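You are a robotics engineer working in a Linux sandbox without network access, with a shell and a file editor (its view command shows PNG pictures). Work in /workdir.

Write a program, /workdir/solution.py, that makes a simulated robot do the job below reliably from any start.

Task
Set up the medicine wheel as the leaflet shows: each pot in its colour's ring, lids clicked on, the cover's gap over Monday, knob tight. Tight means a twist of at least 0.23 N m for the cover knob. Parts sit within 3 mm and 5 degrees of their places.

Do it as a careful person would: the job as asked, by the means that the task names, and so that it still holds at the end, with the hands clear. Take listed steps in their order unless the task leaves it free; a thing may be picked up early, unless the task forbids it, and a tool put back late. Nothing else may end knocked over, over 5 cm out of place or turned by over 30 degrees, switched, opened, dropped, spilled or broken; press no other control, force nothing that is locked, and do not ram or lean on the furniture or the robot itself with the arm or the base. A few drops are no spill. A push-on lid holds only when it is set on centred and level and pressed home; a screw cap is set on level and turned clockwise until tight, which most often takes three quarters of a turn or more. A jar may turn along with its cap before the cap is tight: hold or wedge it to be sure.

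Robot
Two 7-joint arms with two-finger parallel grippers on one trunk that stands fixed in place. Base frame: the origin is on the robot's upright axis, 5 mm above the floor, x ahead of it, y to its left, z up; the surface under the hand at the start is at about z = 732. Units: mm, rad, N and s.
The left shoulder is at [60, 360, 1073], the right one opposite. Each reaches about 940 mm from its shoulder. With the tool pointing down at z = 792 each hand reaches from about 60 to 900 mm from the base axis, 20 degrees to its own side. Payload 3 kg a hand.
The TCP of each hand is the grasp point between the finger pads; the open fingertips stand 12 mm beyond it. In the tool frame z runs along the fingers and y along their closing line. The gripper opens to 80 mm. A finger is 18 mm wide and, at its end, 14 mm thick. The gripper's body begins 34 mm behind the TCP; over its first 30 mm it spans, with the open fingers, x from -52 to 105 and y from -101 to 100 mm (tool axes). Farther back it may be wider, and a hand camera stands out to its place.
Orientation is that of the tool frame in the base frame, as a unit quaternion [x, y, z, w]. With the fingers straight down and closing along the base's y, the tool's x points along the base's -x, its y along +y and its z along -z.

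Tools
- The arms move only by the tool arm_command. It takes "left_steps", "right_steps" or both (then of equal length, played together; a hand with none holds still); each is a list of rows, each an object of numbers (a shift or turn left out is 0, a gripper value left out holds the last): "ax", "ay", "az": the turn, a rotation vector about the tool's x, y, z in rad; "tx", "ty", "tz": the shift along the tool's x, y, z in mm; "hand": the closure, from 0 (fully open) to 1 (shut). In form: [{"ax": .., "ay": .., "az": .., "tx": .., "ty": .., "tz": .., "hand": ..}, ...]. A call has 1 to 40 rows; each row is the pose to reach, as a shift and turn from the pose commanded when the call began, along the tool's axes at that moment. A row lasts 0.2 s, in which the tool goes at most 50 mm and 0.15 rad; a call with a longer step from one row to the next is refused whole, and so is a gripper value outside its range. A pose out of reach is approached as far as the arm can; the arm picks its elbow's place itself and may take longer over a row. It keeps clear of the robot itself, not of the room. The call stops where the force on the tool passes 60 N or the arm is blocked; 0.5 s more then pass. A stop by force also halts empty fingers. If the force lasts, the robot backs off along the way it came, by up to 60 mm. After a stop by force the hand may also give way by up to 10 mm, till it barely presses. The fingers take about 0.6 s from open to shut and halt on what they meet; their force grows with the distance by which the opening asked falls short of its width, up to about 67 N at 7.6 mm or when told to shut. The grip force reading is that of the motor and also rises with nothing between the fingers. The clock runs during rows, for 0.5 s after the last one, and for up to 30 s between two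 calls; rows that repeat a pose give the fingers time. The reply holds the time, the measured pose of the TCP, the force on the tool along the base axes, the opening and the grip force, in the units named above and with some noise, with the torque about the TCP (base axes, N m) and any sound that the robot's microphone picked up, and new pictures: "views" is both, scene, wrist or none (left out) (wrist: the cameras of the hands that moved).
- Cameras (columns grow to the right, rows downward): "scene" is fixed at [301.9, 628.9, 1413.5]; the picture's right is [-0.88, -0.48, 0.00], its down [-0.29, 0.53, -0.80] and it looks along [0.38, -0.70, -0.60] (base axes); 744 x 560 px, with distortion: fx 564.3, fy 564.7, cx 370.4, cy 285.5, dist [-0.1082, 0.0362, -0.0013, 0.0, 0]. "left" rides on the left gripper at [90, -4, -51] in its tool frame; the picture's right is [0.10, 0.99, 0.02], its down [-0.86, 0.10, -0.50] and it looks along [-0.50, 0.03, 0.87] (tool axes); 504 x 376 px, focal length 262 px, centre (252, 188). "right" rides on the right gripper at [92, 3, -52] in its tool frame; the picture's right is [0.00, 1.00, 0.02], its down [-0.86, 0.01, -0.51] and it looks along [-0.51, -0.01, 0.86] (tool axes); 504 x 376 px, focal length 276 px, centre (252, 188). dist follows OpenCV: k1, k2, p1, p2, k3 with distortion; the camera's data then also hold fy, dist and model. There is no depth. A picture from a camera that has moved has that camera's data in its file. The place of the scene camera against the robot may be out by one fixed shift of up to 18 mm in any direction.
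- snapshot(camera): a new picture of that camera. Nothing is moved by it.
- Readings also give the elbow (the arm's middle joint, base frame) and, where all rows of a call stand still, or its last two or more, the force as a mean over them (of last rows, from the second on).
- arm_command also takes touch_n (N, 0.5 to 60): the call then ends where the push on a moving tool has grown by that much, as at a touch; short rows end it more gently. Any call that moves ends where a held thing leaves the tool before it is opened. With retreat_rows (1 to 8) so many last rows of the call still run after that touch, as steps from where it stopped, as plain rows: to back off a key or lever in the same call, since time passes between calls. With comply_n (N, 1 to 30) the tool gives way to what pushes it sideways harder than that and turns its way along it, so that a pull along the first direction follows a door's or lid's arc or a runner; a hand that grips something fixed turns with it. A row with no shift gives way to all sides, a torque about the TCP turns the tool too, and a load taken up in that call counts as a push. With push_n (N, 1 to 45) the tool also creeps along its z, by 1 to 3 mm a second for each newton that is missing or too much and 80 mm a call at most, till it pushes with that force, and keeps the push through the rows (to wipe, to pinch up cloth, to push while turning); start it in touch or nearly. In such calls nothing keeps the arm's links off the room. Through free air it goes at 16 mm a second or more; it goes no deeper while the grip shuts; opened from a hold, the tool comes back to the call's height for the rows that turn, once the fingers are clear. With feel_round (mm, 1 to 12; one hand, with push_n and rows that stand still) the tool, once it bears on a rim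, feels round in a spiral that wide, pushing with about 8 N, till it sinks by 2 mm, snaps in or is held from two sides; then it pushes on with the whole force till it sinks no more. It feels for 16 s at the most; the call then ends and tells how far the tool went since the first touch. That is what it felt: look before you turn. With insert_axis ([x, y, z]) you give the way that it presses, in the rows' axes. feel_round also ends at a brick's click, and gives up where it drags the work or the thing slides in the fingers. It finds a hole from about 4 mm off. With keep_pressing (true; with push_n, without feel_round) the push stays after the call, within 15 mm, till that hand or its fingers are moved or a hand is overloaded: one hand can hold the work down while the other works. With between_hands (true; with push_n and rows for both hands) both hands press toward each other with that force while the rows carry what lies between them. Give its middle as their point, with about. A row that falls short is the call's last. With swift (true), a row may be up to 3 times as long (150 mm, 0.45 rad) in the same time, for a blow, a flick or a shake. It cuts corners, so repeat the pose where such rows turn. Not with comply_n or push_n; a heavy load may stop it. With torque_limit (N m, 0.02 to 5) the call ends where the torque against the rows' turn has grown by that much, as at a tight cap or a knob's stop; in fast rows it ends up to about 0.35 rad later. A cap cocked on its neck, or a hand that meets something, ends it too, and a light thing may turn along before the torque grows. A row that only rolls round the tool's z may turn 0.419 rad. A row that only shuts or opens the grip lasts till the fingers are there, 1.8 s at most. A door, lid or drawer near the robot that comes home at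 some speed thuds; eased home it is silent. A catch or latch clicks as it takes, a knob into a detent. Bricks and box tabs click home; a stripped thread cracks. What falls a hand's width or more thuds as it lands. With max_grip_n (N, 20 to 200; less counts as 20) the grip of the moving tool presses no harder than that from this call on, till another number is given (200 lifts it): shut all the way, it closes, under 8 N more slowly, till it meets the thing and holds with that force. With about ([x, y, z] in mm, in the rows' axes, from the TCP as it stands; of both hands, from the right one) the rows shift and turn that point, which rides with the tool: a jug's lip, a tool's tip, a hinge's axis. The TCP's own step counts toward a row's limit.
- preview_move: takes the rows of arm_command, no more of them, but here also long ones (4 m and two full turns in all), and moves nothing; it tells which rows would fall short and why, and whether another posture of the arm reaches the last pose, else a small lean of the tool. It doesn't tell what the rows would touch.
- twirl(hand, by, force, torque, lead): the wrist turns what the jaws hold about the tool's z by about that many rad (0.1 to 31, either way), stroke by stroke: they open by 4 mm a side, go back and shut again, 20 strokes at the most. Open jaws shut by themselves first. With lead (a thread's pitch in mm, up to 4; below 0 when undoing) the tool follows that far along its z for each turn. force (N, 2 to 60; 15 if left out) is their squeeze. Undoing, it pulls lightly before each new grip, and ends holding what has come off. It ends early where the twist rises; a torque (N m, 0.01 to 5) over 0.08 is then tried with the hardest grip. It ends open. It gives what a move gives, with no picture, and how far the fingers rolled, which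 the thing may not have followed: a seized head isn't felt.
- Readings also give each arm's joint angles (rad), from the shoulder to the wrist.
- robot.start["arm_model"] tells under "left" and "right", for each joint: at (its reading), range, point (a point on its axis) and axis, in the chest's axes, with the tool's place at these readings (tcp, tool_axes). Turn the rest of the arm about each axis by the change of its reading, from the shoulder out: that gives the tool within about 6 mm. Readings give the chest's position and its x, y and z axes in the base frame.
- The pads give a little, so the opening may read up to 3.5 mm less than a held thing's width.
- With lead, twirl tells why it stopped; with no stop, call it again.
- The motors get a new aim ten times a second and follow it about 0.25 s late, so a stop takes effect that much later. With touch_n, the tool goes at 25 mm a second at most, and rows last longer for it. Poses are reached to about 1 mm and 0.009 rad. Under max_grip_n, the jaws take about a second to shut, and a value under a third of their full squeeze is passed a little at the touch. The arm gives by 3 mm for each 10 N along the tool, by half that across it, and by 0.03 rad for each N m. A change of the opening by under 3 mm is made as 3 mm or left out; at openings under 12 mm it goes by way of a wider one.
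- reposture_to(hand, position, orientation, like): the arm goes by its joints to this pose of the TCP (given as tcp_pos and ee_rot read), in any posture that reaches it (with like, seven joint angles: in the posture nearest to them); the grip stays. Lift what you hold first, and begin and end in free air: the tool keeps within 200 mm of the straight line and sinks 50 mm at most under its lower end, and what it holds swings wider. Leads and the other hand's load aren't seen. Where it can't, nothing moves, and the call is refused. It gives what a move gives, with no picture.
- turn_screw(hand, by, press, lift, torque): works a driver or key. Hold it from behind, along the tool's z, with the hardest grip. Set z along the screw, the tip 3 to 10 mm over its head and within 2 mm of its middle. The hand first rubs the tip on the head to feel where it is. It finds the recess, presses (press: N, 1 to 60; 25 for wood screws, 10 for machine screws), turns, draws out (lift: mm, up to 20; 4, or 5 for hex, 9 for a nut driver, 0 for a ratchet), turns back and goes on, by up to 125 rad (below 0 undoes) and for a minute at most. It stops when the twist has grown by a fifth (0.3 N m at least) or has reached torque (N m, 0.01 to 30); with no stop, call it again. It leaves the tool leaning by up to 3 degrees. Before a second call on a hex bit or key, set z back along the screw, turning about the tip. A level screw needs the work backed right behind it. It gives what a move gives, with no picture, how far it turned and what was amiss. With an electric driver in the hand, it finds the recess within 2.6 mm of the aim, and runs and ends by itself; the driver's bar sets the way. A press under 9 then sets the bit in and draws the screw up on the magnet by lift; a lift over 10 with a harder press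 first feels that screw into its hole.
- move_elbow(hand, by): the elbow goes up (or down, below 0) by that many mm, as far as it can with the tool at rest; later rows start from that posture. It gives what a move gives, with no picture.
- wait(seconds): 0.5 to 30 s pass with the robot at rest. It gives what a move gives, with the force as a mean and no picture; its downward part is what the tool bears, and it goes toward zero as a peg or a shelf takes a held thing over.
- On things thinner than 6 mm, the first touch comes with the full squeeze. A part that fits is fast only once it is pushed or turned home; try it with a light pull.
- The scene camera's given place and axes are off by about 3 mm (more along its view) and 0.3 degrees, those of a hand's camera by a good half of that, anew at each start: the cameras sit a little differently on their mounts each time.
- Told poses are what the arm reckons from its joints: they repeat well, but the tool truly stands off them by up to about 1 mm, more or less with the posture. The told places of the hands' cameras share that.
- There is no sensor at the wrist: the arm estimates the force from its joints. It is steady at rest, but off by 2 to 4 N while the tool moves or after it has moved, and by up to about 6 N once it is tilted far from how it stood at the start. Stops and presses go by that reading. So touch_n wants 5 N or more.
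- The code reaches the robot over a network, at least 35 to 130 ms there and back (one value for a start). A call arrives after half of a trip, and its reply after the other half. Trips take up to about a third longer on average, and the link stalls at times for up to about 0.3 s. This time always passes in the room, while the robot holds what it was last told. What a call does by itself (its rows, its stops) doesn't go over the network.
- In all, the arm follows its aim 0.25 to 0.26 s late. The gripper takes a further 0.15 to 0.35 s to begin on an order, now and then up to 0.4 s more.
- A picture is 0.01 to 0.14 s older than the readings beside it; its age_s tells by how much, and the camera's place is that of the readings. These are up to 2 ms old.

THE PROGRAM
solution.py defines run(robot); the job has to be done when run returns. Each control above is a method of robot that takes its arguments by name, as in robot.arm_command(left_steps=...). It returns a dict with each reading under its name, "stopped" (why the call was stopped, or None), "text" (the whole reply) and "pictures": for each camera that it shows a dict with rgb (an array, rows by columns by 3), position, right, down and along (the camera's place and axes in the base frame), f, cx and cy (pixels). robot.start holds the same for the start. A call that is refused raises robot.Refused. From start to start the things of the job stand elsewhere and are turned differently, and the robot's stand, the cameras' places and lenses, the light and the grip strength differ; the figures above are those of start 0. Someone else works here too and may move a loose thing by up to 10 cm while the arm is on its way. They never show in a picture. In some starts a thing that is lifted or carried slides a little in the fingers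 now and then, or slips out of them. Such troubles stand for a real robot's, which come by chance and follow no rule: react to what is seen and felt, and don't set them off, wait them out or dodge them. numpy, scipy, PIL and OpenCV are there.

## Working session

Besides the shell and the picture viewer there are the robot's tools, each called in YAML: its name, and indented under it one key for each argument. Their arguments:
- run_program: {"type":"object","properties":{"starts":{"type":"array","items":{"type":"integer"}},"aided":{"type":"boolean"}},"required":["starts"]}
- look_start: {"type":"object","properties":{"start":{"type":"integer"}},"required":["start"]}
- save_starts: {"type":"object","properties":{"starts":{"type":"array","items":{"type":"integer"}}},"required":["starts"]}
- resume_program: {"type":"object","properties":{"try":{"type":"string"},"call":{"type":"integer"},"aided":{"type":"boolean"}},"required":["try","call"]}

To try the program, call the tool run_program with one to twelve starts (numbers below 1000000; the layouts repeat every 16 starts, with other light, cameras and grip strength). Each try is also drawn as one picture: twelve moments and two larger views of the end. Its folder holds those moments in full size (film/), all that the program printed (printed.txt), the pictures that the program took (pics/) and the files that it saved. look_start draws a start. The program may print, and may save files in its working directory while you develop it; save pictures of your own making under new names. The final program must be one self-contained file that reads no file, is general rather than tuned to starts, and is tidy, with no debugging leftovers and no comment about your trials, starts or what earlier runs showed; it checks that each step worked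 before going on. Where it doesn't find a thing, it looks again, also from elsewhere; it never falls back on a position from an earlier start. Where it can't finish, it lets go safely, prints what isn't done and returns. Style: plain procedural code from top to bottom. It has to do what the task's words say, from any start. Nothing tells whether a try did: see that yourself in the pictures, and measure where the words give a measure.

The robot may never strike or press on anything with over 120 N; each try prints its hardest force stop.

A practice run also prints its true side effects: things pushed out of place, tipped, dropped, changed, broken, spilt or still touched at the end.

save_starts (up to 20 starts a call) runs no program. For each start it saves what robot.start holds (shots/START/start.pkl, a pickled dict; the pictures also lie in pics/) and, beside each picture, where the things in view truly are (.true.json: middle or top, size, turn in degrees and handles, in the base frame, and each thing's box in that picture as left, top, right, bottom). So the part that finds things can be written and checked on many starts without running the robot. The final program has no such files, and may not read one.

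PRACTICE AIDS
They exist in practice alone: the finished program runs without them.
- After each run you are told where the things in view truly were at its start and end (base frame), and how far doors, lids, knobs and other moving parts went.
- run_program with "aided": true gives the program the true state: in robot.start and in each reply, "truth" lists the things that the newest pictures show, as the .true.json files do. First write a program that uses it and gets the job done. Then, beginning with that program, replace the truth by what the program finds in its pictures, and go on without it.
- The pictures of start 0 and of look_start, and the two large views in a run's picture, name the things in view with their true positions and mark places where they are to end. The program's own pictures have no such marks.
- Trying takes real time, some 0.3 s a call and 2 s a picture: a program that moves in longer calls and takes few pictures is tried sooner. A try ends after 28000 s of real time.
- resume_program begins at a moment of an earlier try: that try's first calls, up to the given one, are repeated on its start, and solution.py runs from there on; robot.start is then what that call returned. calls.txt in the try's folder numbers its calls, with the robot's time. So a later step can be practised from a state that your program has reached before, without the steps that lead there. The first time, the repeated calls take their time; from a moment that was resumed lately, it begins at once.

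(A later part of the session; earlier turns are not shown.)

```bash
cd /workdir && cat dev/src/a_head.py dev/src/c_plan.py
```

```text
"""Set up the medicine wheel: pots, lids, sleeve, cover, washer and knob, in the leaflet's order.

Lengths are in mm and angles in degrees, in the robot's base frame unless said otherwise.
"""
import itertools

import cv2
import numpy as np
from scipy import ndimage
from scipy.optimize import least_squares, linear_sum_assignment
from scipy.spatial.transform import Rotation

# The rings run clockwise from Monday, which is red.
DAYS = ['red', 'orange', 'yellow', 'green', 'blue', 'purple', 'pink']
HUE = dict(red=358, orange=23, yellow=48, green=126, blue=225, purple=268, pink=334, cover=181, washer=43)

# The kit's proportions as (radius, height). Its scale in width and in height is measured on the spot.
SHAPE = dict(wheel=(104.4, 13.3), ring=(21.2, 23.8), post=(4.0, 90.6), lid=(19.6, 11.3), sleeve=(13.7, 41.0),
             cover=(84.3, 3.0), hub=(16.7, 17.0), washer=(12.6, 7.8), knob=(17.7, 18.0),
             **{day: (16.75, 34.0) for day in DAYS})
RING_CIRCLE = 61.6
HALF_GAP = 25.3
PITCH = 1.25
# Height of a part's foot over the table where it first meets its seat, and where it comes to rest.
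SEAT = dict(lid=(47.3, 41.5), sleeve=(90.6, 13.3), cover=(90.6, 54.3), washer=(90.6, 71.3), knob=(90.6, 86.6),
            **{day: (23.8, 13.3) for day in DAYS})
# Height of the fingertips over the foot of a part that they hold.
TIPS = dict(lid=2.0, sleeve=28.0, cover=5.5, washer=1.2, knob=2.0, **{day: 17.0 for day in DAYS})

SIDE = dict(left=1, right=-1)
TILTS = (0, 8, -8, 16, -16, 24, -24, 32, -32, 40, 46)
RISKY = 20.0
STATIONS = [(450, -145, 0), (580, -260, 0), (610, -30, 0), (580, 200, 0), (450, 85, 0), (320, 200, -8), (310, -30, -8),
            (320, -260, -8)]
UP = np.array([0.0, 0.0, 1.0])
LIGHT = np.full(3, 1 / 3)

# What is known so far of the robot and of the things on the table.
world = {}


# ---------------------------------------------------------------- planning
# A pose is x, y, z, yaw and tilt. At yaw 0 the camera is on the robot's side of the hand. The tilt is about
# the fingers' closing line, so they can hold an upright part at any tilt.

def tool_axes(pose):
    return rotation(pose[3], 180 - pose[4])


def at_height(pose, z):
    return np.array([pose[0], pose[1], z, pose[3], pose[4]])


def shoulder(hand):
    return np.array([60.0, 360.0 * SIDE[hand], 1073.0])


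def tip_drop(tilt):
    """How far the lowest corner of the fingertips lies under the TCP."""
    return 12.1 * np.cos(np.radians(tilt)) + 9 * abs(np.sin(np.radians(tilt)))


def handle(kind):
    """The piece of a part that the fingers hold."""
    return 'hub' if kind == 'cover' else kind


def grip_width(kind):
    return 2 * size(handle(kind))[0]


def seat_place(day, height):
    """A point over a day's ring or, for no day, on the post's axis, at this nominal height."""
    offset = ring_offsets()[DAYS.index(day)] if day else np.zeros(3)
    return world['wheel'] + rotation(world['monday']) @ (offset + height * UP) * world['scale'][[0, 0, 1]]


def columns():
    """All that stands on the table, as upright columns (x, y, top, radius)."""
    things = [('wheel', world['wheel']), ('post', world['wheel'])] + [('ring', seat_place(day, 0)) for day in DAYS]
    for part in world['parts']:
        place = seat_place(part['day'], SEAT[part['kind']][1]) if part['seated'] else part['place']
        if not any(world[hand]['load'] is part for hand in SIDE):
            things += [(part['kind'], place)] + [('hub', place)] * (part['kind'] == 'cover')
    return np.vstack([[[*(place + size(kind)[1] * UP), size(kind)[0]] for kind, place in things], world['obstacles']])


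def wrist_places(hand, poses):
    tilt = np.radians(poses[:, 4:])
    along = np.sin(tilt) * heading(poses[:, 3]) - np.cos(tilt) * UP
    back = shoulder(hand) - poses[:, :3]
    back -= (back * along).sum(1, keepdims=True) * along
    return poses[:, :3] - 207 * along + 88 * back / np.linalg.norm(back, axis=1, keepdims=True)


def forearm(hand, poses):
    """Balls (centre for each pose, radius) that cover the wrist and the forearm, which bulges toward the trunk."""
    wrist = wrist_places(hand, poses)
    out = wrist - shoulder(hand)
    span = np.linalg.norm(out, axis=1, keepdims=True)
    rise = np.arccos(np.clip((span ** 2 + 393 ** 2 - 327 ** 2) / (786 * span), -1, 1)) - np.arcsin(out[:, 2:] / span) + 0.17
    back = np.sin(rise) * UP - np.cos(rise) * heading(bearing(out.T))
    inward = heading(bearing(out.T) - 90 * SIDE[hand])
    return [(wrist + along * back + aside * inward, radius) for along, aside, radius in
            ((0, 0, 62), (0, 75, 60), (100, 85, 45), (200, 15, 68), (280, 0, 68), (360, 0, 75))]


def clearance(hand, poses, opening, things, load=()):
    """For poses of one tilt: the least distance of hand, forearm and load (radius, depth) from the columns.

    The forearm's distance counts for less, since the arm picks its elbow's place itself.
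    """
    half = opening / 2
    boxes = [(-9, 9, half, half + 14, 2, 12), (-9, 9, half, half + 15, -8, 2), (-10.5, 10.5, half, half + 21, -20, -8),
             (-10.5, 10.5, half, half + 27, -34, -20), (-19, 19, 0, 102, -60, -34), (-32, 32, 0, 104, -100, -60),
             (-53, -19, 0, 32, -100, -44), (32, 70, 0, 25, -100, -55), (70, 115, 0, 35, -90, -36),
             (-85, 85, 0, 55, -140, -100), (-62, 62, 0, 62, -220, -140)]
    things = things[apart(things[:, None, :3], poses[:, :3]).min(1) - things[:, 3] < np.where(
        things[:, 2] > poses[:, 2].min() + 100, 600, 190)]
    dx, dy, top = (things[:, :3] - poses[:, None, :3]).transpose(2, 0, 1)
    cos, sin, _ = heading(poses[:, 3:4]).transpose(2, 0, 1)
    ahead, aside = dx * cos + dy * sin, abs(dy * cos - dx * sin)
    least, gaps = np.full(len(poses), 50.0), []
    for x0, x1, y0, y1, z0, z1 in boxes:
        corners = np.array(list(itertools.product((x0, x1), (y0, y1), (z0, z1)))) @ rotation(0, 180 - poses[0, 4]).T
        low, high = corners.min(0), corners.max(0)
        level = np.hypot(ahead - np.clip(ahead, low[0], high[0]), aside - np.clip(aside, y0, y1))
        gaps.append(np.maximum(level - things[:, 3], low[2] - top))
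        if z1 < 0:
            least = np.minimum(least, poses[:, 2] + low[2] - world['table'])
    for centre, radius in forearm(hand, poses):
        level = apart(things[:, :3], centre[:, None]) - things[:, 3]
        gaps.append((np.hypot(np.maximum(level, 0), np.maximum(centre[:, 2:] - things[:, 2], 0)) - radius) / 5)
    if load:
        gaps.append(np.maximum(np.hypot(dx, dy) - load[0] - things[:, 3], -load[1] - top))
    return np.minimum(least, np.min(gaps, axis=(0, 2), initial=50))


def stances(hand, tips, tilt, opening, yaws=np.arange(0, 360, 4.0)):
    """Poses with the fingertips at this point, one for each yaw, and what each costs in risk and awkwardness."""
    outward = bearing(tips - shoulder(hand))
    twist = wrapped(SIDE[hand] * (yaws - outward) + 50) - 50
    poses = np.array([[*(tips + tip_drop(tilt) * UP), outward + SIDE[hand] * turn, tilt] for turn in twist])
    span = np.linalg.norm(wrist_places(hand, poses) - shoulder(hand), axis=1)
    within = (span > 245) & (span < 713) & (twist > -192) & (twist < 86)
    costs = np.full(len(poses), np.inf)
    if within.any():
        things = columns()
        room = clearance(hand, poses[within], opening, things[apart(things[:, :3], tips) > 8])
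        costs[within] = 10 * np.exp(-room / 2) + np.exp(-room / 15)
    return poses, costs + 0.2 * (twist / 90) ** 2 + abs(tilt) / 10 + np.exp((span - 706) / 8)


def best_stance(hand, tips, opening, tilts=TILTS):
    options = [stances(hand, tips, tilt, opening) for tilt in tilts]
    poses, costs = np.vstack([poses for poses, _ in options]), np.concatenate([costs for _, costs in options])
    costs += abs(poses[:, 3:] - world[hand]['pose'][3:]).sum(1) / 100
    return poses[costs.argmin()], costs.min()


def ways_to_hold(kind, foot, spare, turn=0.0):
    """For each hand and tilt, the stances round a part that stands at foot, with the fingers this much too wide."""
    tips = foot + TIPS[kind] * world['scale'][1] * UP
    return {(hand, tilt): stances(hand, tips, tilt, grip_width(kind) + spare, turn + np.arange(0, 360, 4.0))
            for hand in SIDE for tilt in TILTS}


def best_transfer(part, takes, puts, keep_turn):
    """The cheapest pair of stances for taking a part and putting it down, with one hand at one tilt."""
    plans = []
    for (hand, tilt), (take_poses, take_costs) in takes.items():
        put_poses, put_costs = puts[hand, tilt]
        costs = take_costs[:, None] + put_costs + abs(take_poses[:, 3:4] - put_poses[:, 3]) / 300
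        costs += 8 * keep_turn * (1 - np.eye(len(costs))) + 0.5 * (hand != world['busy'])
        i, j = np.unravel_index(costs.argmin(), costs.shape)
        plans.append(dict(part=part, hand=hand, take=take_poses[i], put=put_poses[j], cost=costs[i, j],
                          urgency=min(put_costs[j], 99) - min(take_costs[i], 99) + (hand == world['busy'])))
    return min(plans, key=lambda plan: plan['cost'])


def free_spot(radius, near):
    """A bare place among the parts' first places with room for this radius, by preference close to near."""
    spots = np.mgrid[330:900:15, -600:600:15, 0:1].reshape(3, -1).T + world['table'] * UP
    spots = spots[[cv2.pointPolygonTest(world['area'], tuple(spot[:2]), False) > 0 for spot in spots]]
    things = columns()
    room = (apart(things[:, :3], spots[:, None]) - things[:, 3] - 0.5 * (things[:, 2] - world['table'])).min(1)
    return spots[np.argmax(10 * np.minimum(room, radius + 30) - apart(spots, near))]


def plan_next(parts):
    """Choose the part to fit next, its day, the hand and the stances. Seats that are getting cramped come first.

    Where no hand can do the whole way, the plan has a spot within easy reach of both to leave the part on.
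    """
    kind = parts[0]['kind']
    lidded = [part['day'] for part in world['parts'] if part['kind'] == 'lid' and part['seated']]
    days = [day for day in DAYS if day not in lidded] if kind == 'lid' else \
        [part['kind'] if kind in DAYS else None for part in parts]
    takes = [(part, ways_to_hold(kind, part['place'], 8, part['yaw'])) for part in parts]
    plans = []
    for day in days:
        puts = ways_to_hold(kind, seat_place(day, SEAT[kind][1]), 5, world['monday'])
        plans.append(min((dict(best_transfer(part, ways, puts, kind == 'cover'), day=day) for part, ways in takes
                          if part['kind'] == day or kind not in DAYS), key=lambda plan: plan['cost']))
    if safe := [plan for plan in plans if plan['cost'] < RISKY]:
        return max(safe, key=lambda plan: plan['urgency'])
    direct = min(plans, key=lambda plan: plan['cost'])
    spot = free_spot(size(kind)[0], np.array([520, 0, 0]))
    ways = next(ways for part, ways in takes if part is direct['part'])
    relay = dict(best_transfer(direct['part'], ways, ways_to_hold(kind, spot, 8), False), spot=spot)
    plan = relay if relay['cost'] < direct['cost'] / 2 and not direct['part'].get('relayed') else direct
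    if plan['cost'] > 5 * RISKY:
        raise RuntimeError(f'no hand can get at the {label(plan["part"])} safely')
    return plan
```

```bash
cd /workdir && cat dev/src/b_vision.py
```

```text
# ---------------------------------------------------------------- geometry

def heading(angle):
    """Level unit vectors at these angles from the x axis."""
    angle = np.radians(angle)
    return np.stack([np.cos(angle), np.sin(angle), 0 * angle], -1)


def bearing(vector):
    return np.degrees(np.arctan2(vector[1], vector[0]))


def wrapped(angle):
    return (angle + 180) % 360 - 180


def apart(a, b):
    """Level distance between points."""
    return np.linalg.norm((np.asarray(a) - b)[..., :2], axis=-1)


def rotation(yaw, pitch=0.0):
    return Rotation.from_euler('ZY', [yaw, pitch], degrees=True).as_matrix()


def size(kind):
    """Radius and height of a part of this kit."""
    return SHAPE[kind] * world['scale']


def ring_offsets():
    return RING_CIRCLE * heading(-np.arange(7) * 360 / 7)


# ---------------------------------------------------------------- pictures

def make_view(picture, hand, tcp, tool, gap):
    """A hand camera's picture, balanced so that the table's grey is 100, with the fingers masked out."""
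    rgb = cv2.GaussianBlur(picture['rgb'].astype(np.float32), (0, 0), 0.7)
    coarse = cv2.blur(rgb, (5, 5))[::4, ::4].reshape(-1, 3) + 1
    tint = np.log(coarse[:, [0, 2]] / coarse[:, [1]])
    counts = ndimage.gaussian_filter(np.histogram2d(*tint.T, bins=50, range=[[-0.25, 0.25]] * 2)[0], 1)
    off_grey = np.linalg.norm(tint + 0.245 - np.array(np.unravel_index(counts.argmax(), counts.shape)) / 100, axis=1)
    grey = coarse[off_grey < off_grey.min() + 0.04]
    rgb *= 100 / np.median(grey) * grey.mean() / grey.mean(0)
    u, _, v = np.linalg.svd([picture['right'], picture['down'], picture['along']])
    view = dict(hand=hand, tcp=tcp, tool=tool, rgb=rgb, hsv=cv2.cvtColor(rgb, cv2.COLOR_RGB2HSV), axes=u @ v,
                eye=np.array(picture['position'], float), f=picture['f'],
                centre=np.array([picture['cx'] - 0.5, picture['cy']]), free=np.zeros(rgb.shape[:2], np.uint8))
    view['free'][3:-3, 3:-3] = 1
    for side in (1, -1):
        finger = [(x, side * (gap / 2 + y), z) for x in (-11.5, 12)
                  for y, z in ((-1, 14), (17, 14), (30, -18), (32, -45), (-1, -45))]
        mask_out(view, tcp + np.array(finger) @ tool.T)
    return view


def camera(view, mount=None):
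    """Place and axes of a view's camera, corrected for how it sits on its bracket."""
    mount = world['mount'][view['hand']] if mount is None else mount
    twist = Rotation.from_rotvec(view['tool'] @ mount[3:], degrees=True).as_matrix()
    return view['eye'] + view['tool'] @ mount[:3], view['axes'] @ twist.T


def project(view, points, mount=None):
    eye, axes = camera(view, mount)
    local = (points - eye) @ axes.T
    return local[..., :2] / np.maximum(local[..., 2:], 1) * view['f'] + view['centre']


def on_level(view, pixel, z):
    """Where the ray through a pixel meets the level z."""
    eye, axes = camera(view)
    ray = np.append((pixel - view['centre']) / view['f'], 1) @ axes
    return eye + ray * (z - eye[2]) / min(ray[2], -0.05)


def sample(image, pixels):
    """Values of an image at a two-dimensional array of pixels, 0 outside it."""
    return cv2.remap(image, pixels.astype(np.float32), None, cv2.INTER_LINEAR)


def mask_out(view, points):
    cv2.fillConvexPoly(view['free'], cv2.convexHull(project(view, points).astype(np.int32)), 0)


def blobs(view, kind):
    """Centre and area of each patch that has the colour of this kind of part."""
    hue, saturation, value = cv2.split(view['hsv'])
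    if kind in HUE:
        masks = [(abs(wrapped(hue - HUE[kind])) < width) & (saturation > 0.2) for width in (12, 22)]
    elif kind == 'lid':
        masks = [(value > level) & (saturation < 0.2) for level in (85, 100, 118, 140, 165)]
    else:
        masks = [(value < level) & (saturation < 0.4) for level in (36, 44, 54, 66, 80)]
    found = []
    for mask in masks:
        _, _, stats, centres = cv2.connectedComponentsWithStats(mask * view['free'])
        found += [(centre, area) for centre, (_, _, width, height, area) in zip(centres[1:], stats[1:])
                  if area > max(40, 0.25 * width * height)]
    return found


# ---------------------------------------------------------------- fitting outlines to pictures
# An outline has a row of nine numbers for each point: its place, the edge's direction there, and the
# colour that grows toward the edge's left.

def tint(kind):
    if kind not in HUE:
        return LIGHT if kind == 'lid' else -LIGHT
    return np.cos(np.radians(HUE[kind] - np.array([0, 120, 240]))) * 0.82


def edge(points, directions, colour):
    return np.hstack(np.broadcast_arrays(points, directions, colour))


def arc(radius, z, colour, first=0.0, last=360.0, count=32, at=0.0):
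    angles = first + (last - first) * (np.arange(count) + 0.5) / count
    return edge(at + radius * heading(angles) + z * UP, heading(angles + 90), colour)


def line(start, end, colour, count):
    return edge(np.linspace(start, end, count + 2)[1:-1], (end - start) / np.linalg.norm(end - start), colour)


def silhouette(eye, radius, bottom, top, colour, at=0.0):
    """Outline of an upright cylinder seen from the eye."""
    near = bearing(eye - at)
    half = np.degrees(np.arccos(radius / max(apart(eye, at), 1.02 * radius)))
    left, right = at + radius * heading(near - half), at + radius * heading(near + half)
    count = int((top - bottom) / 5)
    return np.vstack([arc(radius, top, colour, near + half, near + 360 - half, 18, at),
                      arc(radius, bottom, colour, near - half, near + half, 12, at),
                      line(left + top * UP, left + bottom * UP, colour, count),
                      line(right + bottom * UP, right + top * UP, colour, count)])


def wheel_outline(eye):
    """Outline of the plate, its rings and the parts on it, less the edges that those parts hide."""
    seated = {(part['kind'], part['day']): part for part in world['parts'] if part['seated']}
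    edges = [arc(SHAPE['wheel'][0], 11.6, LIGHT, count=120)]
    blocks = [(0.0, 4.5, 90.0)] + [(0.0, 14.5, 55.0)] * (('sleeve', None) in seated)
    for day, at in zip(DAYS, ring_offsets()):
        edges.append(silhouette(eye, SHAPE['ring'][0], 14.2, SHAPE['ring'][1], tint(day), at))
        if ('lid', day) in seated:
            edges.append(arc(19.7, 51.3, LIGHT, at=at))
            blocks.append((at, 20.5, 51.0))
        elif (day, day) in seated:
            edges.append(arc(16.7, 47.3, tint(day), at=at))
            blocks.append((at, 18.0, 47.0))
        else:
            edges.append(arc(17.45, 22.6, -tint(day), bearing(eye - at) - 70, bearing(eye - at) + 70, 12, at))
    edges = np.vstack(edges)
    ray = eye - edges[:, :3]
    for at, radius, top in blocks:
        nearest = ((at - edges[:, :3]) * ray)[:, :2].sum(1) / apart(ray, 0) ** 2
        share = np.minimum(np.maximum(nearest, 0), (top - edges[:, 2]) / ray[:, 2])
        edges[(share >= 0) & (apart(edges[:, :3] + share[:, None] * ray, at) < radius), 6:] = 0
    if cover := seated.get(('cover', None)):
        radius, level = SHAPE['cover'][0], SEAT['cover'][1] + SHAPE['cover'][1] / 2
        through = (edges[:, :3] + ray * (level - edges[:, 2:3]) / ray[:, 2:]) @ rotation(cover['yaw'])
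        edges[(apart(through, 0) < radius + 2) & (abs(bearing(through.T)) > HALF_GAP - 2), 6:] = 0
        gap = cover['yaw'] + HALF_GAP + 4, cover['yaw'] + 356 - HALF_GAP
        edges = np.vstack([edges, arc(radius, level, tint('cover'), *gap, 80)])
    return edges


def outline(kind, eye):
    """Outline of a part of nominal size in its own frame. The cover's gap and Monday lie along x."""
    (radius, height), colour = SHAPE[kind], tint(kind)
    if kind == 'wheel':
        return wheel_outline(eye)
    if kind == 'lid' and np.linalg.norm(eye) > 160:
        return arc(radius, height - 0.3, colour)
    if kind == 'cover':
        return np.vstack([arc(radius, height / 2, colour, HALF_GAP, 360 - HALF_GAP, 60),
                          line(30 * heading(HALF_GAP) + UP * 1.5, radius * heading(HALF_GAP) + UP * 1.5, colour, 16),
                          line(radius * heading(-HALF_GAP) + UP * 1.5, 30 * heading(-HALF_GAP) + UP * 1.5, colour, 16),
                          arc(4.4, SHAPE['hub'][1] - 0.5, -LIGHT, count=16)])
    edges = silhouette(eye, radius, 1.0 if kind in DAYS else 0.4, 13.0 if kind == 'knob' else height - 0.4, colour)
    if kind in ('sleeve', 'washer', 'hub'):
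        return np.vstack([edges, arc(4.4, height - 0.5, -LIGHT, count=12)])
    return edges


def drawn(view, kind, place, turn, mount=None, width=None):
    """A part's outline in a view: pixels, inward normals and colours."""
    frame = turn * (world['scale'][[0, 0, 1]] if width is None else [width, width, world['scale'][1]])
    edges = outline(kind, np.linalg.solve(frame, camera(view, mount)[0] - place))
    points = place + edges[:, :3] @ frame.T
    pixels, ahead = project(view, np.stack([points, points + 0.05 * edges[:, 3:6] @ frame.T]), mount)
    normals = (ahead - pixels)[:, ::-1] * [1, -1]
    return pixels, normals / (np.linalg.norm(normals, axis=1, keepdims=True) + 1e-9), edges[:, 6:]


def edge_offsets(view, pixels, normals, colours, reach):
    """For each outline point: how far off the picture's edge lies, whether there is one, whether it is in view."""
    steps = np.arange(-reach - 2.5, reach + 2.6, 0.5)
    profile = (sample(view['rgb'], pixels[:, None] + normals[:, None] * steps[:, None]) * colours[:, None]).sum(2)
    slope = 2 * ndimage.gaussian_filter1d(profile, 1.0, order=1)[:, 3:-3]
    steps = steps[3:-3]
    best = 1 + np.argmax((slope * np.exp(-0.3 * (steps / reach) ** 2))[:, 1:-1], axis=1)
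    before, peak, after = (slope[np.arange(len(best)), best + k] for k in (-1, 0, 1))
    offsets = steps[best] + np.clip(0.25 * (after - before) / (abs(2 * peak - before - after) + 1e-6), -0.5, 0.5)
    shown = (sample(view['free'], pixels[None])[0] > 0) & colours.any(1)
    return offsets, shown & (peak > 2) & (peak >= np.maximum(before, after)), shown


def fit(views, draw, start, spread, reaches):
    """Adjust the numbers in start, each known to about its spread, till draw(numbers, view) lies on the edges."""
    numbers, pull = np.array(start, float), np.diag(1 / np.square(spread))
    for reach in reaches:
        slopes, misses = [], []
        for view in views:
            pixels, normals, colours = draw(numbers, view)
            offsets, found, _ = edge_offsets(view, pixels, normals, colours, reach)
            nudged = [draw(numbers + nudge, view)[0] for nudge in np.eye(len(numbers)) / 1000]
            slopes.append(1000 * ((nudged - pixels) * normals).sum(2).T[found])
            misses.append(offsets[found])
        slopes, misses, change = np.vstack(slopes), np.concatenate(misses), 0 * numbers
        for width in (2.0, 1.0, 0.6, 0.4, 0.4):
            weighted = slopes.T / (1 + ((misses - slopes @ change) / (width * reach)) ** 2) ** 2
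            change = np.linalg.solve(weighted @ slopes + pull, weighted @ misses + pull @ (start - numbers))
        numbers += change
    return numbers


def support(view, kind, place, turn, least=0.6):
    """The share of a part's outline that the picture bears out; NaN where too little of it is in view."""
    pixels, normals, colours = drawn(view, kind, place, turn)
    slack = 1.0 + 0.5 * view['f'] / np.linalg.norm(place - view['eye'])
    offsets, found, shown = edge_offsets(view, pixels, normals, colours, 2 * slack)
    return (found & (abs(offsets) < slack)).sum() / shown.sum() if shown.mean() > least else np.nan


def fit_part(views, kind, place, yaw, reaches, rise=0.01):
    """Place and yaw of a part that stands near the given ones; its height is known to about rise."""
    numbers = fit(views, lambda n, view: drawn(view, kind, n[:3], rotation(n[3])), [*place, yaw],
                  [20, 20, rise, 20], reaches)
    return numbers[:3], numbers[3]


# ---------------------------------------------------------------- finding things

def ring_pattern(view, z):
    """Pixels of the rings, by their number, where a view shows at least five in the wheel's pattern."""
    spots = [(k, centre, complex(*on_level(view, centre, z)[:2])) for k, day in enumerate(DAYS)
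             for centre, _ in blobs(view, day)]
    ring, places = np.array([s[0] for s in spots]), np.array([s[2] for s in spots])
    unit = np.exp(-2j * np.pi * ring / 7)
    best, best_score = {}, 0
    for i, j in itertools.combinations(range(len(spots)), 2):
        arm = (places[i] - places[j]) / (unit[i] - unit[j]) if ring[i] != ring[j] else 0
        if 0.7 < abs(arm) / RING_CIRCLE < 1.4:
            miss = abs(places - places[i] - arm * (unit - unit[i])) / abs(arm)
            match = {ring[n]: n for n in sorted(np.flatnonzero(miss < 0.12), key=lambda n: -miss[n])}
            score = sum(1 - 4 * miss[n] for n in match.values())
            if len(match) >= 5 and score > best_score:
                best, best_score = {k: spots[n][1] for k, n in match.items()}, score
    return best


def find_wheel(views):
    """Triangulate the rings, which gives the wheel's place and width and the table's height."""
    def misses(numbers, sightings):
        rings = numbers[:3] + numbers[4] * ring_offsets() @ rotation(numbers[3]).T + 19 * UP
        return np.concatenate([(project(view, rings[list(seen)]) - list(seen.values())).ravel()
                               for view, seen in sightings])

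    sightings = [(view, seen) for view in views if (seen := ring_pattern(view, world['table'] + 19))]
    best = []
    for pair in itertools.combinations(sightings, 2):
        view, seen = pair[0]
        rings = np.array([on_level(view, pixel, world['table']) for pixel in seen.values()])
        start = [*rings.mean(0), bearing(rings[0] - rings.mean(0)) + list(seen)[0] * 360 / 7, 1]
        numbers = least_squares(misses, start, args=[pair]).x
        agreeing = [s for s in sightings if abs(misses(numbers, [s])).mean() < 2.5]
        if apart(view['eye'], pair[1][0]['eye']) > 100 and 0.75 < numbers[4] < 1.3 and len(agreeing) > max(len(best), 1):
            best, wheel = agreeing, least_squares(misses, numbers, args=[agreeing], loss='soft_l1').x
    if best:
        views = [view for view, _ in best]
        wheel = fit(views, lambda n, view: drawn(view, 'wheel', n[:3], rotation(n[3]), width=n[4]), wheel,
                    [10, 10, 10, 10, 0.1], (4, 3, 2))
        world.update(wheel=wheel[:3], monday=wheel[3], table=wheel[2], scale=np.array([wheel[4], 1.0]),
                     overview=(views, wheel[[0, 1, 3]]))
    return bool(best)


def search_wheel(view):
    """Rough place and turn of the wheel near where it last stood, from its plate's rim and its rings' colours."""
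    def shade(points):
        pixels = project(view, points)
        return np.where(sample(view['free'], pixels)[..., None] > 0, sample(view['rgb'], pixels), np.nan)

    places = world['wheel'] + np.mgrid[-130:131:3, -130:131:3, 0:1].reshape(3, -1).T
    inside, outside = (shade(places[:, None] + (size('wheel')[0] + off) * heading(np.arange(0, 360, 5.0)) + 12 * UP)
                       for off in (-3, 3))
    place = places[np.nansum(np.clip(inside.min(2) - outside.min(2), -25, 25), 1).argmax()]
    turns, circle = np.arange(0, 360, 2.0), 19 * heading(np.arange(0, 360, 15.0)) + 21 * UP
    match = sum(np.nansum(shade(place + world['scale'][0] * (RING_CIRCLE * heading(turns - k * 360 / 7)[:, None] + circle))
                          @ tint(day), 1) for k, day in enumerate(DAYS))
    return place, turns[match.argmax()]


def track_wheel(view):
    """Bring the wheel's place up to date from a close view. Returns whether the view shows it."""
    place, turn = world['wheel'], world['monday']
    for reaches in ((5, 3, 2, 1.5), (12, 8, 5, 3, 2, 1.5)):
        place, turn = fit_part([view], 'wheel', np.append(place[:2], world['table']), turn, reaches, 0.2)
        share = support(view, 'wheel', place, rotation(turn), 0.1)
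        trace('wheel', place, turn, share)
        if share > 0.52:
            world.update(wheel=place, monday=turn)
            return True
        place, turn = search_wheel(view)
    return False


def gap_bearing(view, place):
    """The direction in which a cover at this place shows least of its colour."""
    angles = np.arange(0, 360, 3.0)
    pixels = project(view, place + size('cover')[0] * np.array([0.55, 0.7, 0.85])[:, None, None] * heading(angles))
    colour = sample(view['rgb'], pixels) @ tint('cover')
    shown = sample(view['free'], pixels) > 0
    colour = np.where(shown, colour > 0.4 * np.percentile(colour, 90), 0.6).mean(0)
    return angles[ndimage.gaussian_filter1d(colour, 5, mode='wrap').argmin()]


def hue_at(view, kind, place):
    """Hue and saturation of a part's rim."""
    radius, height = size(kind)
    pixels = project(view, place + 0.8 * radius * heading(np.arange(0, 360, 10.0)) + 0.85 * height * UP)
    colour = np.median(sample(view['rgb'], pixels[None]), axis=1, keepdims=True)
    return cv2.cvtColor(colour, cv2.COLOR_RGB2HSV)[0, 0, :2]


def sight(views, kind):
    """All that could be an upright part of this kind on the table, the likeliest first."""
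    radius, height = size(kind)
    rim = radius * heading(np.arange(0, 360, 20.0))
    body = np.vstack([rim + height * UP, rim + height * UP * (kind == 'lid')])
    guesses = []
    for view in views:
        for centre, area in blobs(view, kind):
            place = on_level(view, centre, world['table'] + body[:, 2].mean()) - body.mean(0)
            filled = area / (1 + cv2.contourArea(cv2.convexHull(project(view, place + body).astype(np.float32))))
            if 0.5 < filled < 1.6 and size('wheel')[0] < apart(place, world['wheel']) < 900:
                guesses.append((abs(filled - 1), place, gap_bearing(view, place) if kind == 'cover' else 0.0))
    tried, found = [], []
    for _, place, yaw in sorted(guesses, key=lambda guess: guess[0]):
        if any(apart(place, other) < 0.4 * min(radius, 20) for other in tried):
            continue
        tried.append(place)
        showing = [view for view in views if support(view, kind, place, rotation(yaw)) >= 0]
        showing = sorted(showing, key=lambda view: np.linalg.norm(view['eye'] - place))[:4]
        if showing:
            reach = max(4, 0.25 * radius * showing[0]['f'] / np.linalg.norm(showing[0]['eye'] - place))
            place, yaw = fit_part(showing, kind, place, yaw, np.geomspace(reach, 3, 4 if kind == 'cover' else 2))
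            places = [fit_part([view], kind, place, yaw, (3, 2))[0] for view in showing]
            shares = np.nan_to_num([support(view, kind, own, rotation(yaw), 0.4) * (apart(own, place) < 7)
                                    for view, own in zip(showing, places)])
            hue, saturation = hue_at(showing[shares.argmax()], kind, places[shares.argmax()])
            if (saturation > 0.2 and abs(wrapped(hue - HUE[kind])) < 20) if kind in HUE else saturation < 0.25:
                score = np.sort(shares)[-3:].sum() / min(3, max(len(shares), min(2, len(views))))
                found.append(dict(kind=kind, place=place, yaw=yaw, hue=hue, score=score, views=showing,
                                  seated=False, day=None))
    return sorted((part for part in found if part['score'] > 0.62), key=lambda part: -part['score'])


def find_parts(views):
    """Find all parts that are not yet on the wheel. Returns the kinds of those that are missing."""
    parts = world['parts'] = [part for part in world['parts'] if part['seated']]
    wanted = DAYS + ['lid'] * 7 + ['sleeve', 'cover', 'washer', 'knob']
    for part in parts:
        wanted.remove(part['kind'])
    things = []
    for thing in sorted((thing for kind in set(wanted) for thing in sight(views, kind)), key=lambda t: -t['score']):
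        if all(apart(thing['place'], other['place']) > 20 for other in things):
            things.append(thing)
    doubt = np.full((len(wanted), len(things)), 9.0)
    for (i, kind), (j, thing) in itertools.product(enumerate(wanted), enumerate(things)):
        if kind in DAYS and thing['kind'] in DAYS and abs(wrapped(thing['hue'] - HUE[kind])) < 20:
            doubt[i, j] = 1 - thing['score'] + (wrapped(thing['hue'] - HUE[kind]) / 40) ** 2
        elif kind == thing['kind']:
            doubt[i, j] = 1 - thing['score']
    chosen = {i: j for i, j in zip(*linear_sum_assignment(doubt)) if doubt[i, j] < 9}
    parts += [dict(things[j], kind=wanted[i]) for i, j in chosen.items()]
    return [kind for i, kind in enumerate(wanted) if i not in chosen]


def track_part(view, part):
    """Bring a loose part's place up to date from a close view. Returns whether the view shows it."""
    kind, others = part['kind'], [other for other in world['parts'] if other is not part and not other['seated']]
    place, yaw = fit_part([view], kind, np.append(part['place'][:2], world['table']), part['yaw'], (9, 6, 3, 2, 1.5))
    share = support(view, kind, place, rotation(yaw), 0.3)
    trace('part', kind, place, yaw, share)
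    if not share > 0.6:
        things = [thing for thing in sight([view], kind) if apart(thing['place'], part['place']) < 200
                  and all(apart(thing['place'], other['place']) > 20 for other in others)]
        if not things:
            return False
        place, yaw = things[0]['place'], things[0]['yaw']
    part.update(place=place, yaw=yaw)
    return True


def solid_points(view, *beside):
    """Points on the edges that a view shows, ranged by matching them in views from a little to its sides."""
    def detail(shot):
        grey = np.log(shot['rgb'].min(2) + 20)
        return grey - cv2.GaussianBlur(grey, (0, 0), 3)

    eye, axes = camera(view)
    picture, others = detail(view), [detail(other) for other in beside]
    pixels = np.indices(picture.shape[::-1]).T
    rays = np.dstack([(pixels - view['centre']) / view['f'], np.ones(picture.shape)]) @ axes
    corners = [0, 0, -1, -1], [0, -1, 0, -1]
    nearness = np.arange(1 / 1800, 1 / 100, 1 / (60 * view['f']))
    costs = np.zeros((len(nearness), *picture.shape), np.float32)
    for cost, near in zip(costs, nearness):
        for other, image in zip(beside, others):
            warp = cv2.getPerspectiveTransform(np.float32(project(other, eye + rays[corners] / near)),
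                                               np.float32(pixels[corners]))
            image = cv2.warpPerspective(image * other['free'], warp, picture.shape[::-1])
            cost += cv2.blur((picture - image) ** 2 + 1e-5, (9, 9)) / cv2.blur(picture ** 2 + image ** 2 + 1e-5, (9, 9))
    best = 1 + costs[1:-1].argmin(0)
    before, least, after = (np.take_along_axis(costs, best[None] + k, 0)[0] for k in (-1, 0, 1))
    costs[abs(np.arange(len(nearness))[:, None, None] - best) < 4] = 2
    level = best + 0.5 * (before - after) / (before + after - 2 * least + 1e-6)
    sure = (least < 0.3) & (costs.min(0) > 2 * least + 0.15) & (cv2.erode(view['free'], np.ones((9, 9))) > 0)
    sure &= cv2.morphologyEx(best.astype(np.uint8), cv2.MORPH_GRADIENT, np.ones((3, 3))) < 3
    _, patch, stats, _ = cv2.connectedComponentsWithStats(sure.astype(np.uint8))
    sure &= (stats[patch, cv2.CC_STAT_AREA] > 120) & (abs(picture) > 0.02)
    return eye + rays[sure] / np.interp(level[sure], np.arange(len(nearness)), nearness)[:, None]


def map_obstacles(points):
    """Upright columns (x, y, top, radius), with a margin, that stand for everything but the kit."""
    points = points[(points[:, 2] > world['table'] + 20) & (points[:, 0] > 180) & (apart(points, 0) < 1300)]
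    for kind, place in [('wheel', world['wheel'])] + [(part['kind'], part['place']) for part in world['parts']]:
        top = size(dict(wheel='post', cover='hub').get(kind, kind))[1]
        points = points[(apart(points, place) > size(kind)[0] + 28) | (points[:, 2] > world['table'] + top + 30)]
    points = points[np.argsort(-points[:, 2])]
    _, cell, counts = np.unique(points[:, :2] // 10, axis=0, return_inverse=True, return_counts=True)
    fifth_highest = (np.cumsum(counts) - counts + 4)[counts > 10]
    tops = points[np.argsort(cell.ravel(), kind='stable')[fifth_highest]]
    height = tops[:, 2] - world['table']
    world['obstacles'] = np.column_stack([tops[:, :2], tops[:, 2] + 0.05 * height, 2 + 0.08 * height])
```

```bash
cd /workdir && cat dev/src/d_motion.py dev/src/z_debug.py dev/lib.py dev/ed.py dev/a9.py dev/vs.py
```

```text
# ---------------------------------------------------------------- moving the arms

def reading(hand, name):
    return np.array(world['reply'][f'{hand}_{name}'], float)


def measured(hand):
    return reading(hand, 'tcp_pos'), Rotation.from_quat(reading(hand, 'ee_rot')).as_matrix()


def command(**arguments):
    reply = world['reply'] = world['robot'].arm_command(**arguments)
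    world['heard'] += ' '.join(line for line in reply['text'].splitlines() if line.startswith('heard'))
    return reply['stopped']


def follow_reading(hand, share):
    """Rows count from the pose that the arm is told to hold: correct the record of it by a share of the reading."""
    arm, (tcp, tool) = world[hand], measured(hand)
    origin, axes = arm['pose'][:3], tool_axes(arm['pose'])
    twist = Rotation.from_rotvec(share * Rotation.from_matrix(axes.T @ tool).as_rotvec())
    arm['aim'] = origin + share * (tcp - origin), axes @ twist.as_matrix()
    if share == 1:
        yaw = arm['pose'][3] + wrapped(bearing(tool[:, 1]) - 90 - arm['pose'][3])
        arm['pose'] = np.array([*tcp, yaw, np.degrees(np.arcsin(tool[:, 2] @ heading(yaw)))])


def in_steps(start, waypoints, step, turn):
    poses = [start]
    for goal in waypoints:
        way = goal - poses[-1]
        count = int(max(np.linalg.norm(way[:3]) / step, np.linalg.norm(way[3:]) / turn)) + 1
        poses += list(np.linspace(poses[-1], goal, count + 1)[1:])
    return poses


def rows(hand, poses):
    origin, axes = world[hand]['aim']
    numbers = [[*(pose[:3] - origin) @ axes, *Rotation.from_matrix(axes.T @ tool_axes(pose)).as_rotvec(),
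                1 - world[hand]['opening'] / 80] for pose in poses]
    return [dict(zip(('tx', 'ty', 'tz', 'ax', 'ay', 'az', 'hand'), map(float, row))) for row in numbers]


def move_hands(routes, step=42.0, turn=7.5, contact=False, **options):
    """Lead each hand through its waypoints. Returns why the move was stopped, or None."""
    paths = {hand: in_steps(world[hand]['pose'], route, step, turn) for hand, route in routes.items()}
    length = max(map(len, paths.values()))
    for first in range(0, length - 1, 40):
        legs = {hand: (path + path[-1:] * (length - len(path)))[first:first + 41] for hand, path in paths.items()}
        stopped = command(**{f'{hand}_steps': rows(hand, leg[1:]) for hand, leg in legs.items()}, **options)
        for hand, leg in legs.items():
            tcp, tool = measured(hand)
            passed = np.array(in_steps(leg[0], leg[1:], 0.2, 0.1) if stopped else leg[-1:])
            miss = np.linalg.norm(passed[:, :3] - tcp, axis=1) + abs(wrapped(bearing(tool[:, 1]) - 90 - passed[:, 3]))
            world[hand]['pose'] = passed[miss.argmin()]
            reset = stopped and (not contact or 'now the measured' in stopped)
            follow_reading(hand, 1 if reset else 0 if contact else 0.4 if miss.min() < 8 else 0.9)
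        if stopped:
            return stopped
    return None


def move(hand, *waypoints, **options):
    return move_hands({hand: waypoints}, **options)


def lower(hand, z, step=2.0, force=7):
    """Go straight down to z or till the hand is borne. Returns the TCP's height."""
    move(hand, at_height(world[hand]['pose'], z), step=step, contact=True, touch_n=force)
    return reading(hand, 'tcp_pos')[2]


def grip(hand, opening, force=30):
    world[hand]['opening'] = float(np.clip(opening, 0, 80))
    command(**{f'{hand}_steps': [dict(hand=1 - world[hand]['opening'] / 80)]}, max_grip_n=force)
    return reading(hand, 'finger_gap')


def look(hand):
    picture = world['robot'].snapshot(camera=hand)['pictures'][hand]
    return make_view(picture, hand, *measured(hand), reading(hand, 'finger_gap'))


def load_extent(hand):
    """Radius of what the hand holds and how far it hangs under the TCP."""
    part = world[hand]['load']
    return (size(part['kind'])[0] + 3, np.linalg.norm(part['hold'][:3])) if part else (10, 15)


def cruising_height(hand):
    """The height at which the hand and its load pass over the wheel and all parts, wherever they stand."""
    return world['table'] + size('post')[1] + 14 + load_extent(hand)[1]


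def travel(hand, goal):
    """Go up, across at the lowest level that is clear, and down to the goal. Returns whether the hand got there."""
    start, things = world[hand]['pose'], columns()
    path = np.array(in_steps(start, [goal], 25, 12))
    for level in np.arange(cruising_height(hand), world['high'] + 30, 30):
        first, last = at_height(start, max(level, start[2])), at_height(goal, max(level, goal[2]))
        path[:, 2] = np.linspace(first[2], last[2], len(path))
        if all(clearance(hand, pose[None], world[hand]['opening'], things, load_extent(hand))[0] > 4 for pose in path):
            break
    return not move(hand, first, last, goal)


def park(hand):
    rest = np.array([330, 480 * SIDE[hand], world['high'], 0, 0])
    if np.linalg.norm(world[hand]['pose'] - rest) > 10:
        travel(hand, rest)


def engage(hand):
    """Leave the table to this hand."""
    park('left' if hand == 'right' else 'right')
    world.update(busy=hand, table=world[hand].get('table', world['table']))




import pickle as _pk, time as _tm, os as _os
np.set_printoptions(precision=2, suppress=True, linewidth=250)
_LOG = open('log.txt', 'w')
_N = [0, 0]
def trace(*a):
    print(f"[{world['reply']['time_s']:.0f}s c{_N[0]} v{_N[1]}]", *[round(float(x), 2) if isinstance(x, (float, np.floating)) or (isinstance(x, np.ndarray) and x.ndim == 0) else x for x in a], file=_LOG, flush=True)
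def _state():
    w = {k: v for k, v in world.items() if k not in ('robot', 'reply', 'parts', 'obstacles', 'left', 'right', 'overview')}
    w['parts'] = [{k: v for k, v in p.items() if k not in ('views', 'view')} for p in world['parts']]
    for h in SIDE:
        w[h] = dict(world[h], load=next((q for p, q in zip(world['parts'], w['parts']) if p is world[h]['load']), None))
    return w
_CALLS = open('replies.txt', 'w')
class _Spy:
    def __init__(s, r): s.r = r; s.start = r.start; s.Refused = r.Refused
    def arm_command(s, **k):
        r = s.r.arm_command(**k); _N[0] += 1
        h = 'left' if 'left_steps' in k else 'right'
        extra = [l[:200] for l in r['text'].split('\n') if not l.startswith(('left_', 'right_', 'chest', 'time_s', 'truth', 'left joints', 'right joints'))]
        print(_N[0], r['time_s'], h, len(k[h + '_steps']), {a: b for a, b in k.items() if 'steps' not in a}, r[h + '_tcp_pos'], 'F', r[h + '_wrist_force'], 'T', r[h + '_ft_torque'], 'gap', r[h + '_finger_gap'], 'q', r[h + '_joint angles'], extra, file=_CALLS, flush=True)
        if r['stopped'] and 'as much as was asked' not in r['stopped']: trace('STOP', r['stopped'][:150])
        if any(l.startswith('heard') and 'snap' not in l for l in extra): trace('SOUND', extra)
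        return r
    def snapshot(s, camera):
        r = s.r.snapshot(camera=camera); _N[0] += 1; _N[1] += 1
        _pk.dump(((r['pictures'][camera], camera, *measured(camera), reading(camera, 'finger_gap')), _state(), r.get('truth')), open(f'v{_N[1]}.pkl', 'wb'))
        return r
_run = run
def run(robot):
    t0 = _tm.process_time()
    try:
        _run(_Spy(robot))
    finally:
        _pk.dump(world.get('obstacles'), open('obstacles.pkl', 'wb'))
        trace('END cpu', _tm.process_time() - t0)
import glob, pickle, time, sys
exec(''.join(open(f).read() for f in sorted(glob.glob('/workdir/dev/src/[a-y]_*.py'))))
from data import load, things, rundir
def mk(s,n):
    p=load(s,n); return make_view(p,{'l':'left','r':'right'}[n[1]],p['tcp'],p['R'],80)
def begin(s):
    st=load(s,'start'); world.clear()
    world.update(mount=dict(left=np.zeros(6),right=np.zeros(6)),parts=[],scale=np.ones(2),table=(st['left_tcp_pos'][2]+st['right_tcp_pos'][2])/2-330)
    return [mk(s,f's{h}{k}') for k in range(6) for h in 'lr']
NAME={'lid':'pot lid','sleeve':'centre sleeve','cover':'slotted cover','washer':'thick washer','knob':'cover knob','wheel':'medicine wheel base',**{d:d+' pot' for d in DAYS}}
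def show(v,items,sc=2):
    im=cv2.resize(np.clip(v['rgb']*1.3,0,255).astype(np.uint8),None,fx=sc,fy=sc,interpolation=cv2.INTER_CUBIC)
    im[cv2.resize(v['free'],None,fx=sc,fy=sc)==0,2]//=2
    for kind,place,turn in items:
        px,n,c=drawn(v,kind,place,turn); o,f,sh=edge_offsets(v,px,n,c,3)
        for u,a,b,d in zip(px,o,f,sh):
            if d: cv2.circle(im,tuple(((u+.5)*sc-.5).round().astype(int)),1,(0,255,0) if b and abs(a)<1 else (255,0,255),-1)
    return im

def begin2(s):
    raw,T,z=pickle.load(open(glob.glob(f'/workdir/runs/*_start{s}/scan.pkl')[-1],'rb')); world.clear()
    world.update(mount=dict(left=np.zeros(6),right=np.zeros(6)),parts=[],scale=np.ones(2),table=z,high=z+430)
    V=[make_view(*r) for r in raw[:48]]; tr=[]
    for k in range(0,len(V),6): tr+=zip(V[k+2:k+4],V[k:k+2],V[k+4:k+6])
    return tr,T
def topmap(P,T,z0):
    im=np.zeros((500,800,3),np.uint8); P=P[np.argsort(P[:,2])]; P=P[(P[:,2]>z0-12)&(abs(P[:,1])<799)&(abs(P[:,0]-650)<499)]
    c=cv2.applyColorMap(np.clip((P[:,2]-z0)/320*235+20,0,255).astype(np.uint8)[:,None],cv2.COLORMAP_TURBO)[:,0,::-1]; c[P[:,2]<z0+15]=60
    for d in ((0,0),(0,1),(1,0),(1,1)): im[np.clip(((1150-P[:,0])/2).astype(int)+d[0],0,499),np.clip(((800-P[:,1])/2).astype(int)+d[1],0,799)]=c
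    for t in T:
        if t['name'] in NAME.values(): continue
        b=t['centre']+np.array([[1,1,0],[1,-1,0],[-1,-1,0],[-1,1,0]])*np.array(t['size'])/2@rotation(t['yaw']).T
        u=np.c_[(800-b[:,1])/2,(1150-b[:,0])/2].astype(np.int32); cv2.polylines(im,[u],True,(255,255,255)); cv2.putText(im,f"{t['name'][:8]} {t['foot_top_z'][1]-z0:.0f}",tuple(u.min(0)),0,.4,(255,255,255))
    return im
def trace(*a): pass
def vload(run,n):
    d=glob.glob(f'/workdir/runs/{run}' if '_' in str(run) else f'/workdir/runs/*_start{run}'); d=sorted(d)[-1]
    raw,w,T=pickle.load(open(f'{d}/v{n}.pkl','rb')); world.clear(); world.update(w)
    try: world['obstacles']=pickle.load(open(d+'/obstacles.pkl','rb'))
    except Exception: pass
    v=make_view(*raw); v['truth']=T; return v
def TT(T):
    if isinstance(T,dict): T=list(T.values())[0]
    if isinstance(T,dict): T=T['things']
    return T or []
def rdir(s): return sorted(glob.glob(f'/workdir/runs/*_start{s}'))[-1]
import re
np.set_printoptions(precision=2,suppress=True,linewidth=220)
def edit(f, *pairs):
    f='/workdir/dev/src/'+f; s=open(f).read()
    for a,b in zip(pairs[::2],pairs[1::2]):
        assert s.count(a)==1,(s.count(a),a)
        s=s.replace(a,b)
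    open(f,'w').write(s)
def redef(f, name, text):
    import re
    f='/workdir/dev/src/'+f; s=open(f).read()
    a=s.index(f'def {name}('); m=re.search(r'\n\n\n(?=\S)|\n*\Z',s[a:]); b=a+m.start()
    open(f,'w').write(s[:a]+text.strip('\n')+s[b:] if text else s[:a]+s[a+m.end():])
from lib import *
s,n,kind=sys.argv[1:4]
vload(s,n); world['left']['load']=world['right']['load']=None
parts=[p for p in world['parts'] if p['kind']==kind and not p['seated']]
for p in parts:
    print(p['place'],world['table'],world['wheel'])
    W=ways_to_hold(kind,p['place'],8,p['yaw'])
    print('take',{k:(round(c.min(),1),int(P[c.argmin()][3])) for k,(P,c) in W.items() if c.min()<1e9})
    ob=world['obstacles']; near=ob[np.argsort(apart(ob[:,:3],p['place']))[:6]]; print(near-[*p['place'],0])
lidded=[p['day'] for p in world['parts'] if p['kind']=='lid' and p['seated']]
for day in ([d for d in DAYS if d not in lidded] if kind=='lid' else [None]):
    W=ways_to_hold(kind,seat_place(day,SEAT[kind][1]),5,world['monday'])
    print('put',day,{k:(round(c.min(),1),int(P[c.argmin()][3])) for k,(P,c) in W.items() if c.min()<1e9})
# vs.py COLS SCALE run:n[,n..] ...  -> views with the believed outlines
from lib import *
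from mont import mont
ims=[]
for a in sys.argv[3:]:
    run,ns=a.split(':')
    for n in ns.split(','):
        v=vload(run,n); items=[('wheel',world['wheel'],rotation(world['monday']))] if 'wheel' in world else []
        L=world[v['hand']]['load']
        items+=[(p['kind'],p['place'],rotation(p['yaw'])) for p in world['parts'] if not p['seated'] and p is not L]
        if L: h=L['hold']; items.append((L['kind'],v['tcp']+v['tool']@h[:3],v['tool']@rotation(0,h[3]-180)@rotation(L['spin'])))
        im=show(v,items,1 if float(sys.argv[2])<=1 else 2); cv2.putText(im,f'{run}:{n}',(4,14),0,.5,(255,255,0)); ims.append(im)
mont(ims,'/workdir/v/m.png',int(sys.argv[1]),float(sys.argv[2])/(1 if float(sys.argv[2])<=1 else 2))
```

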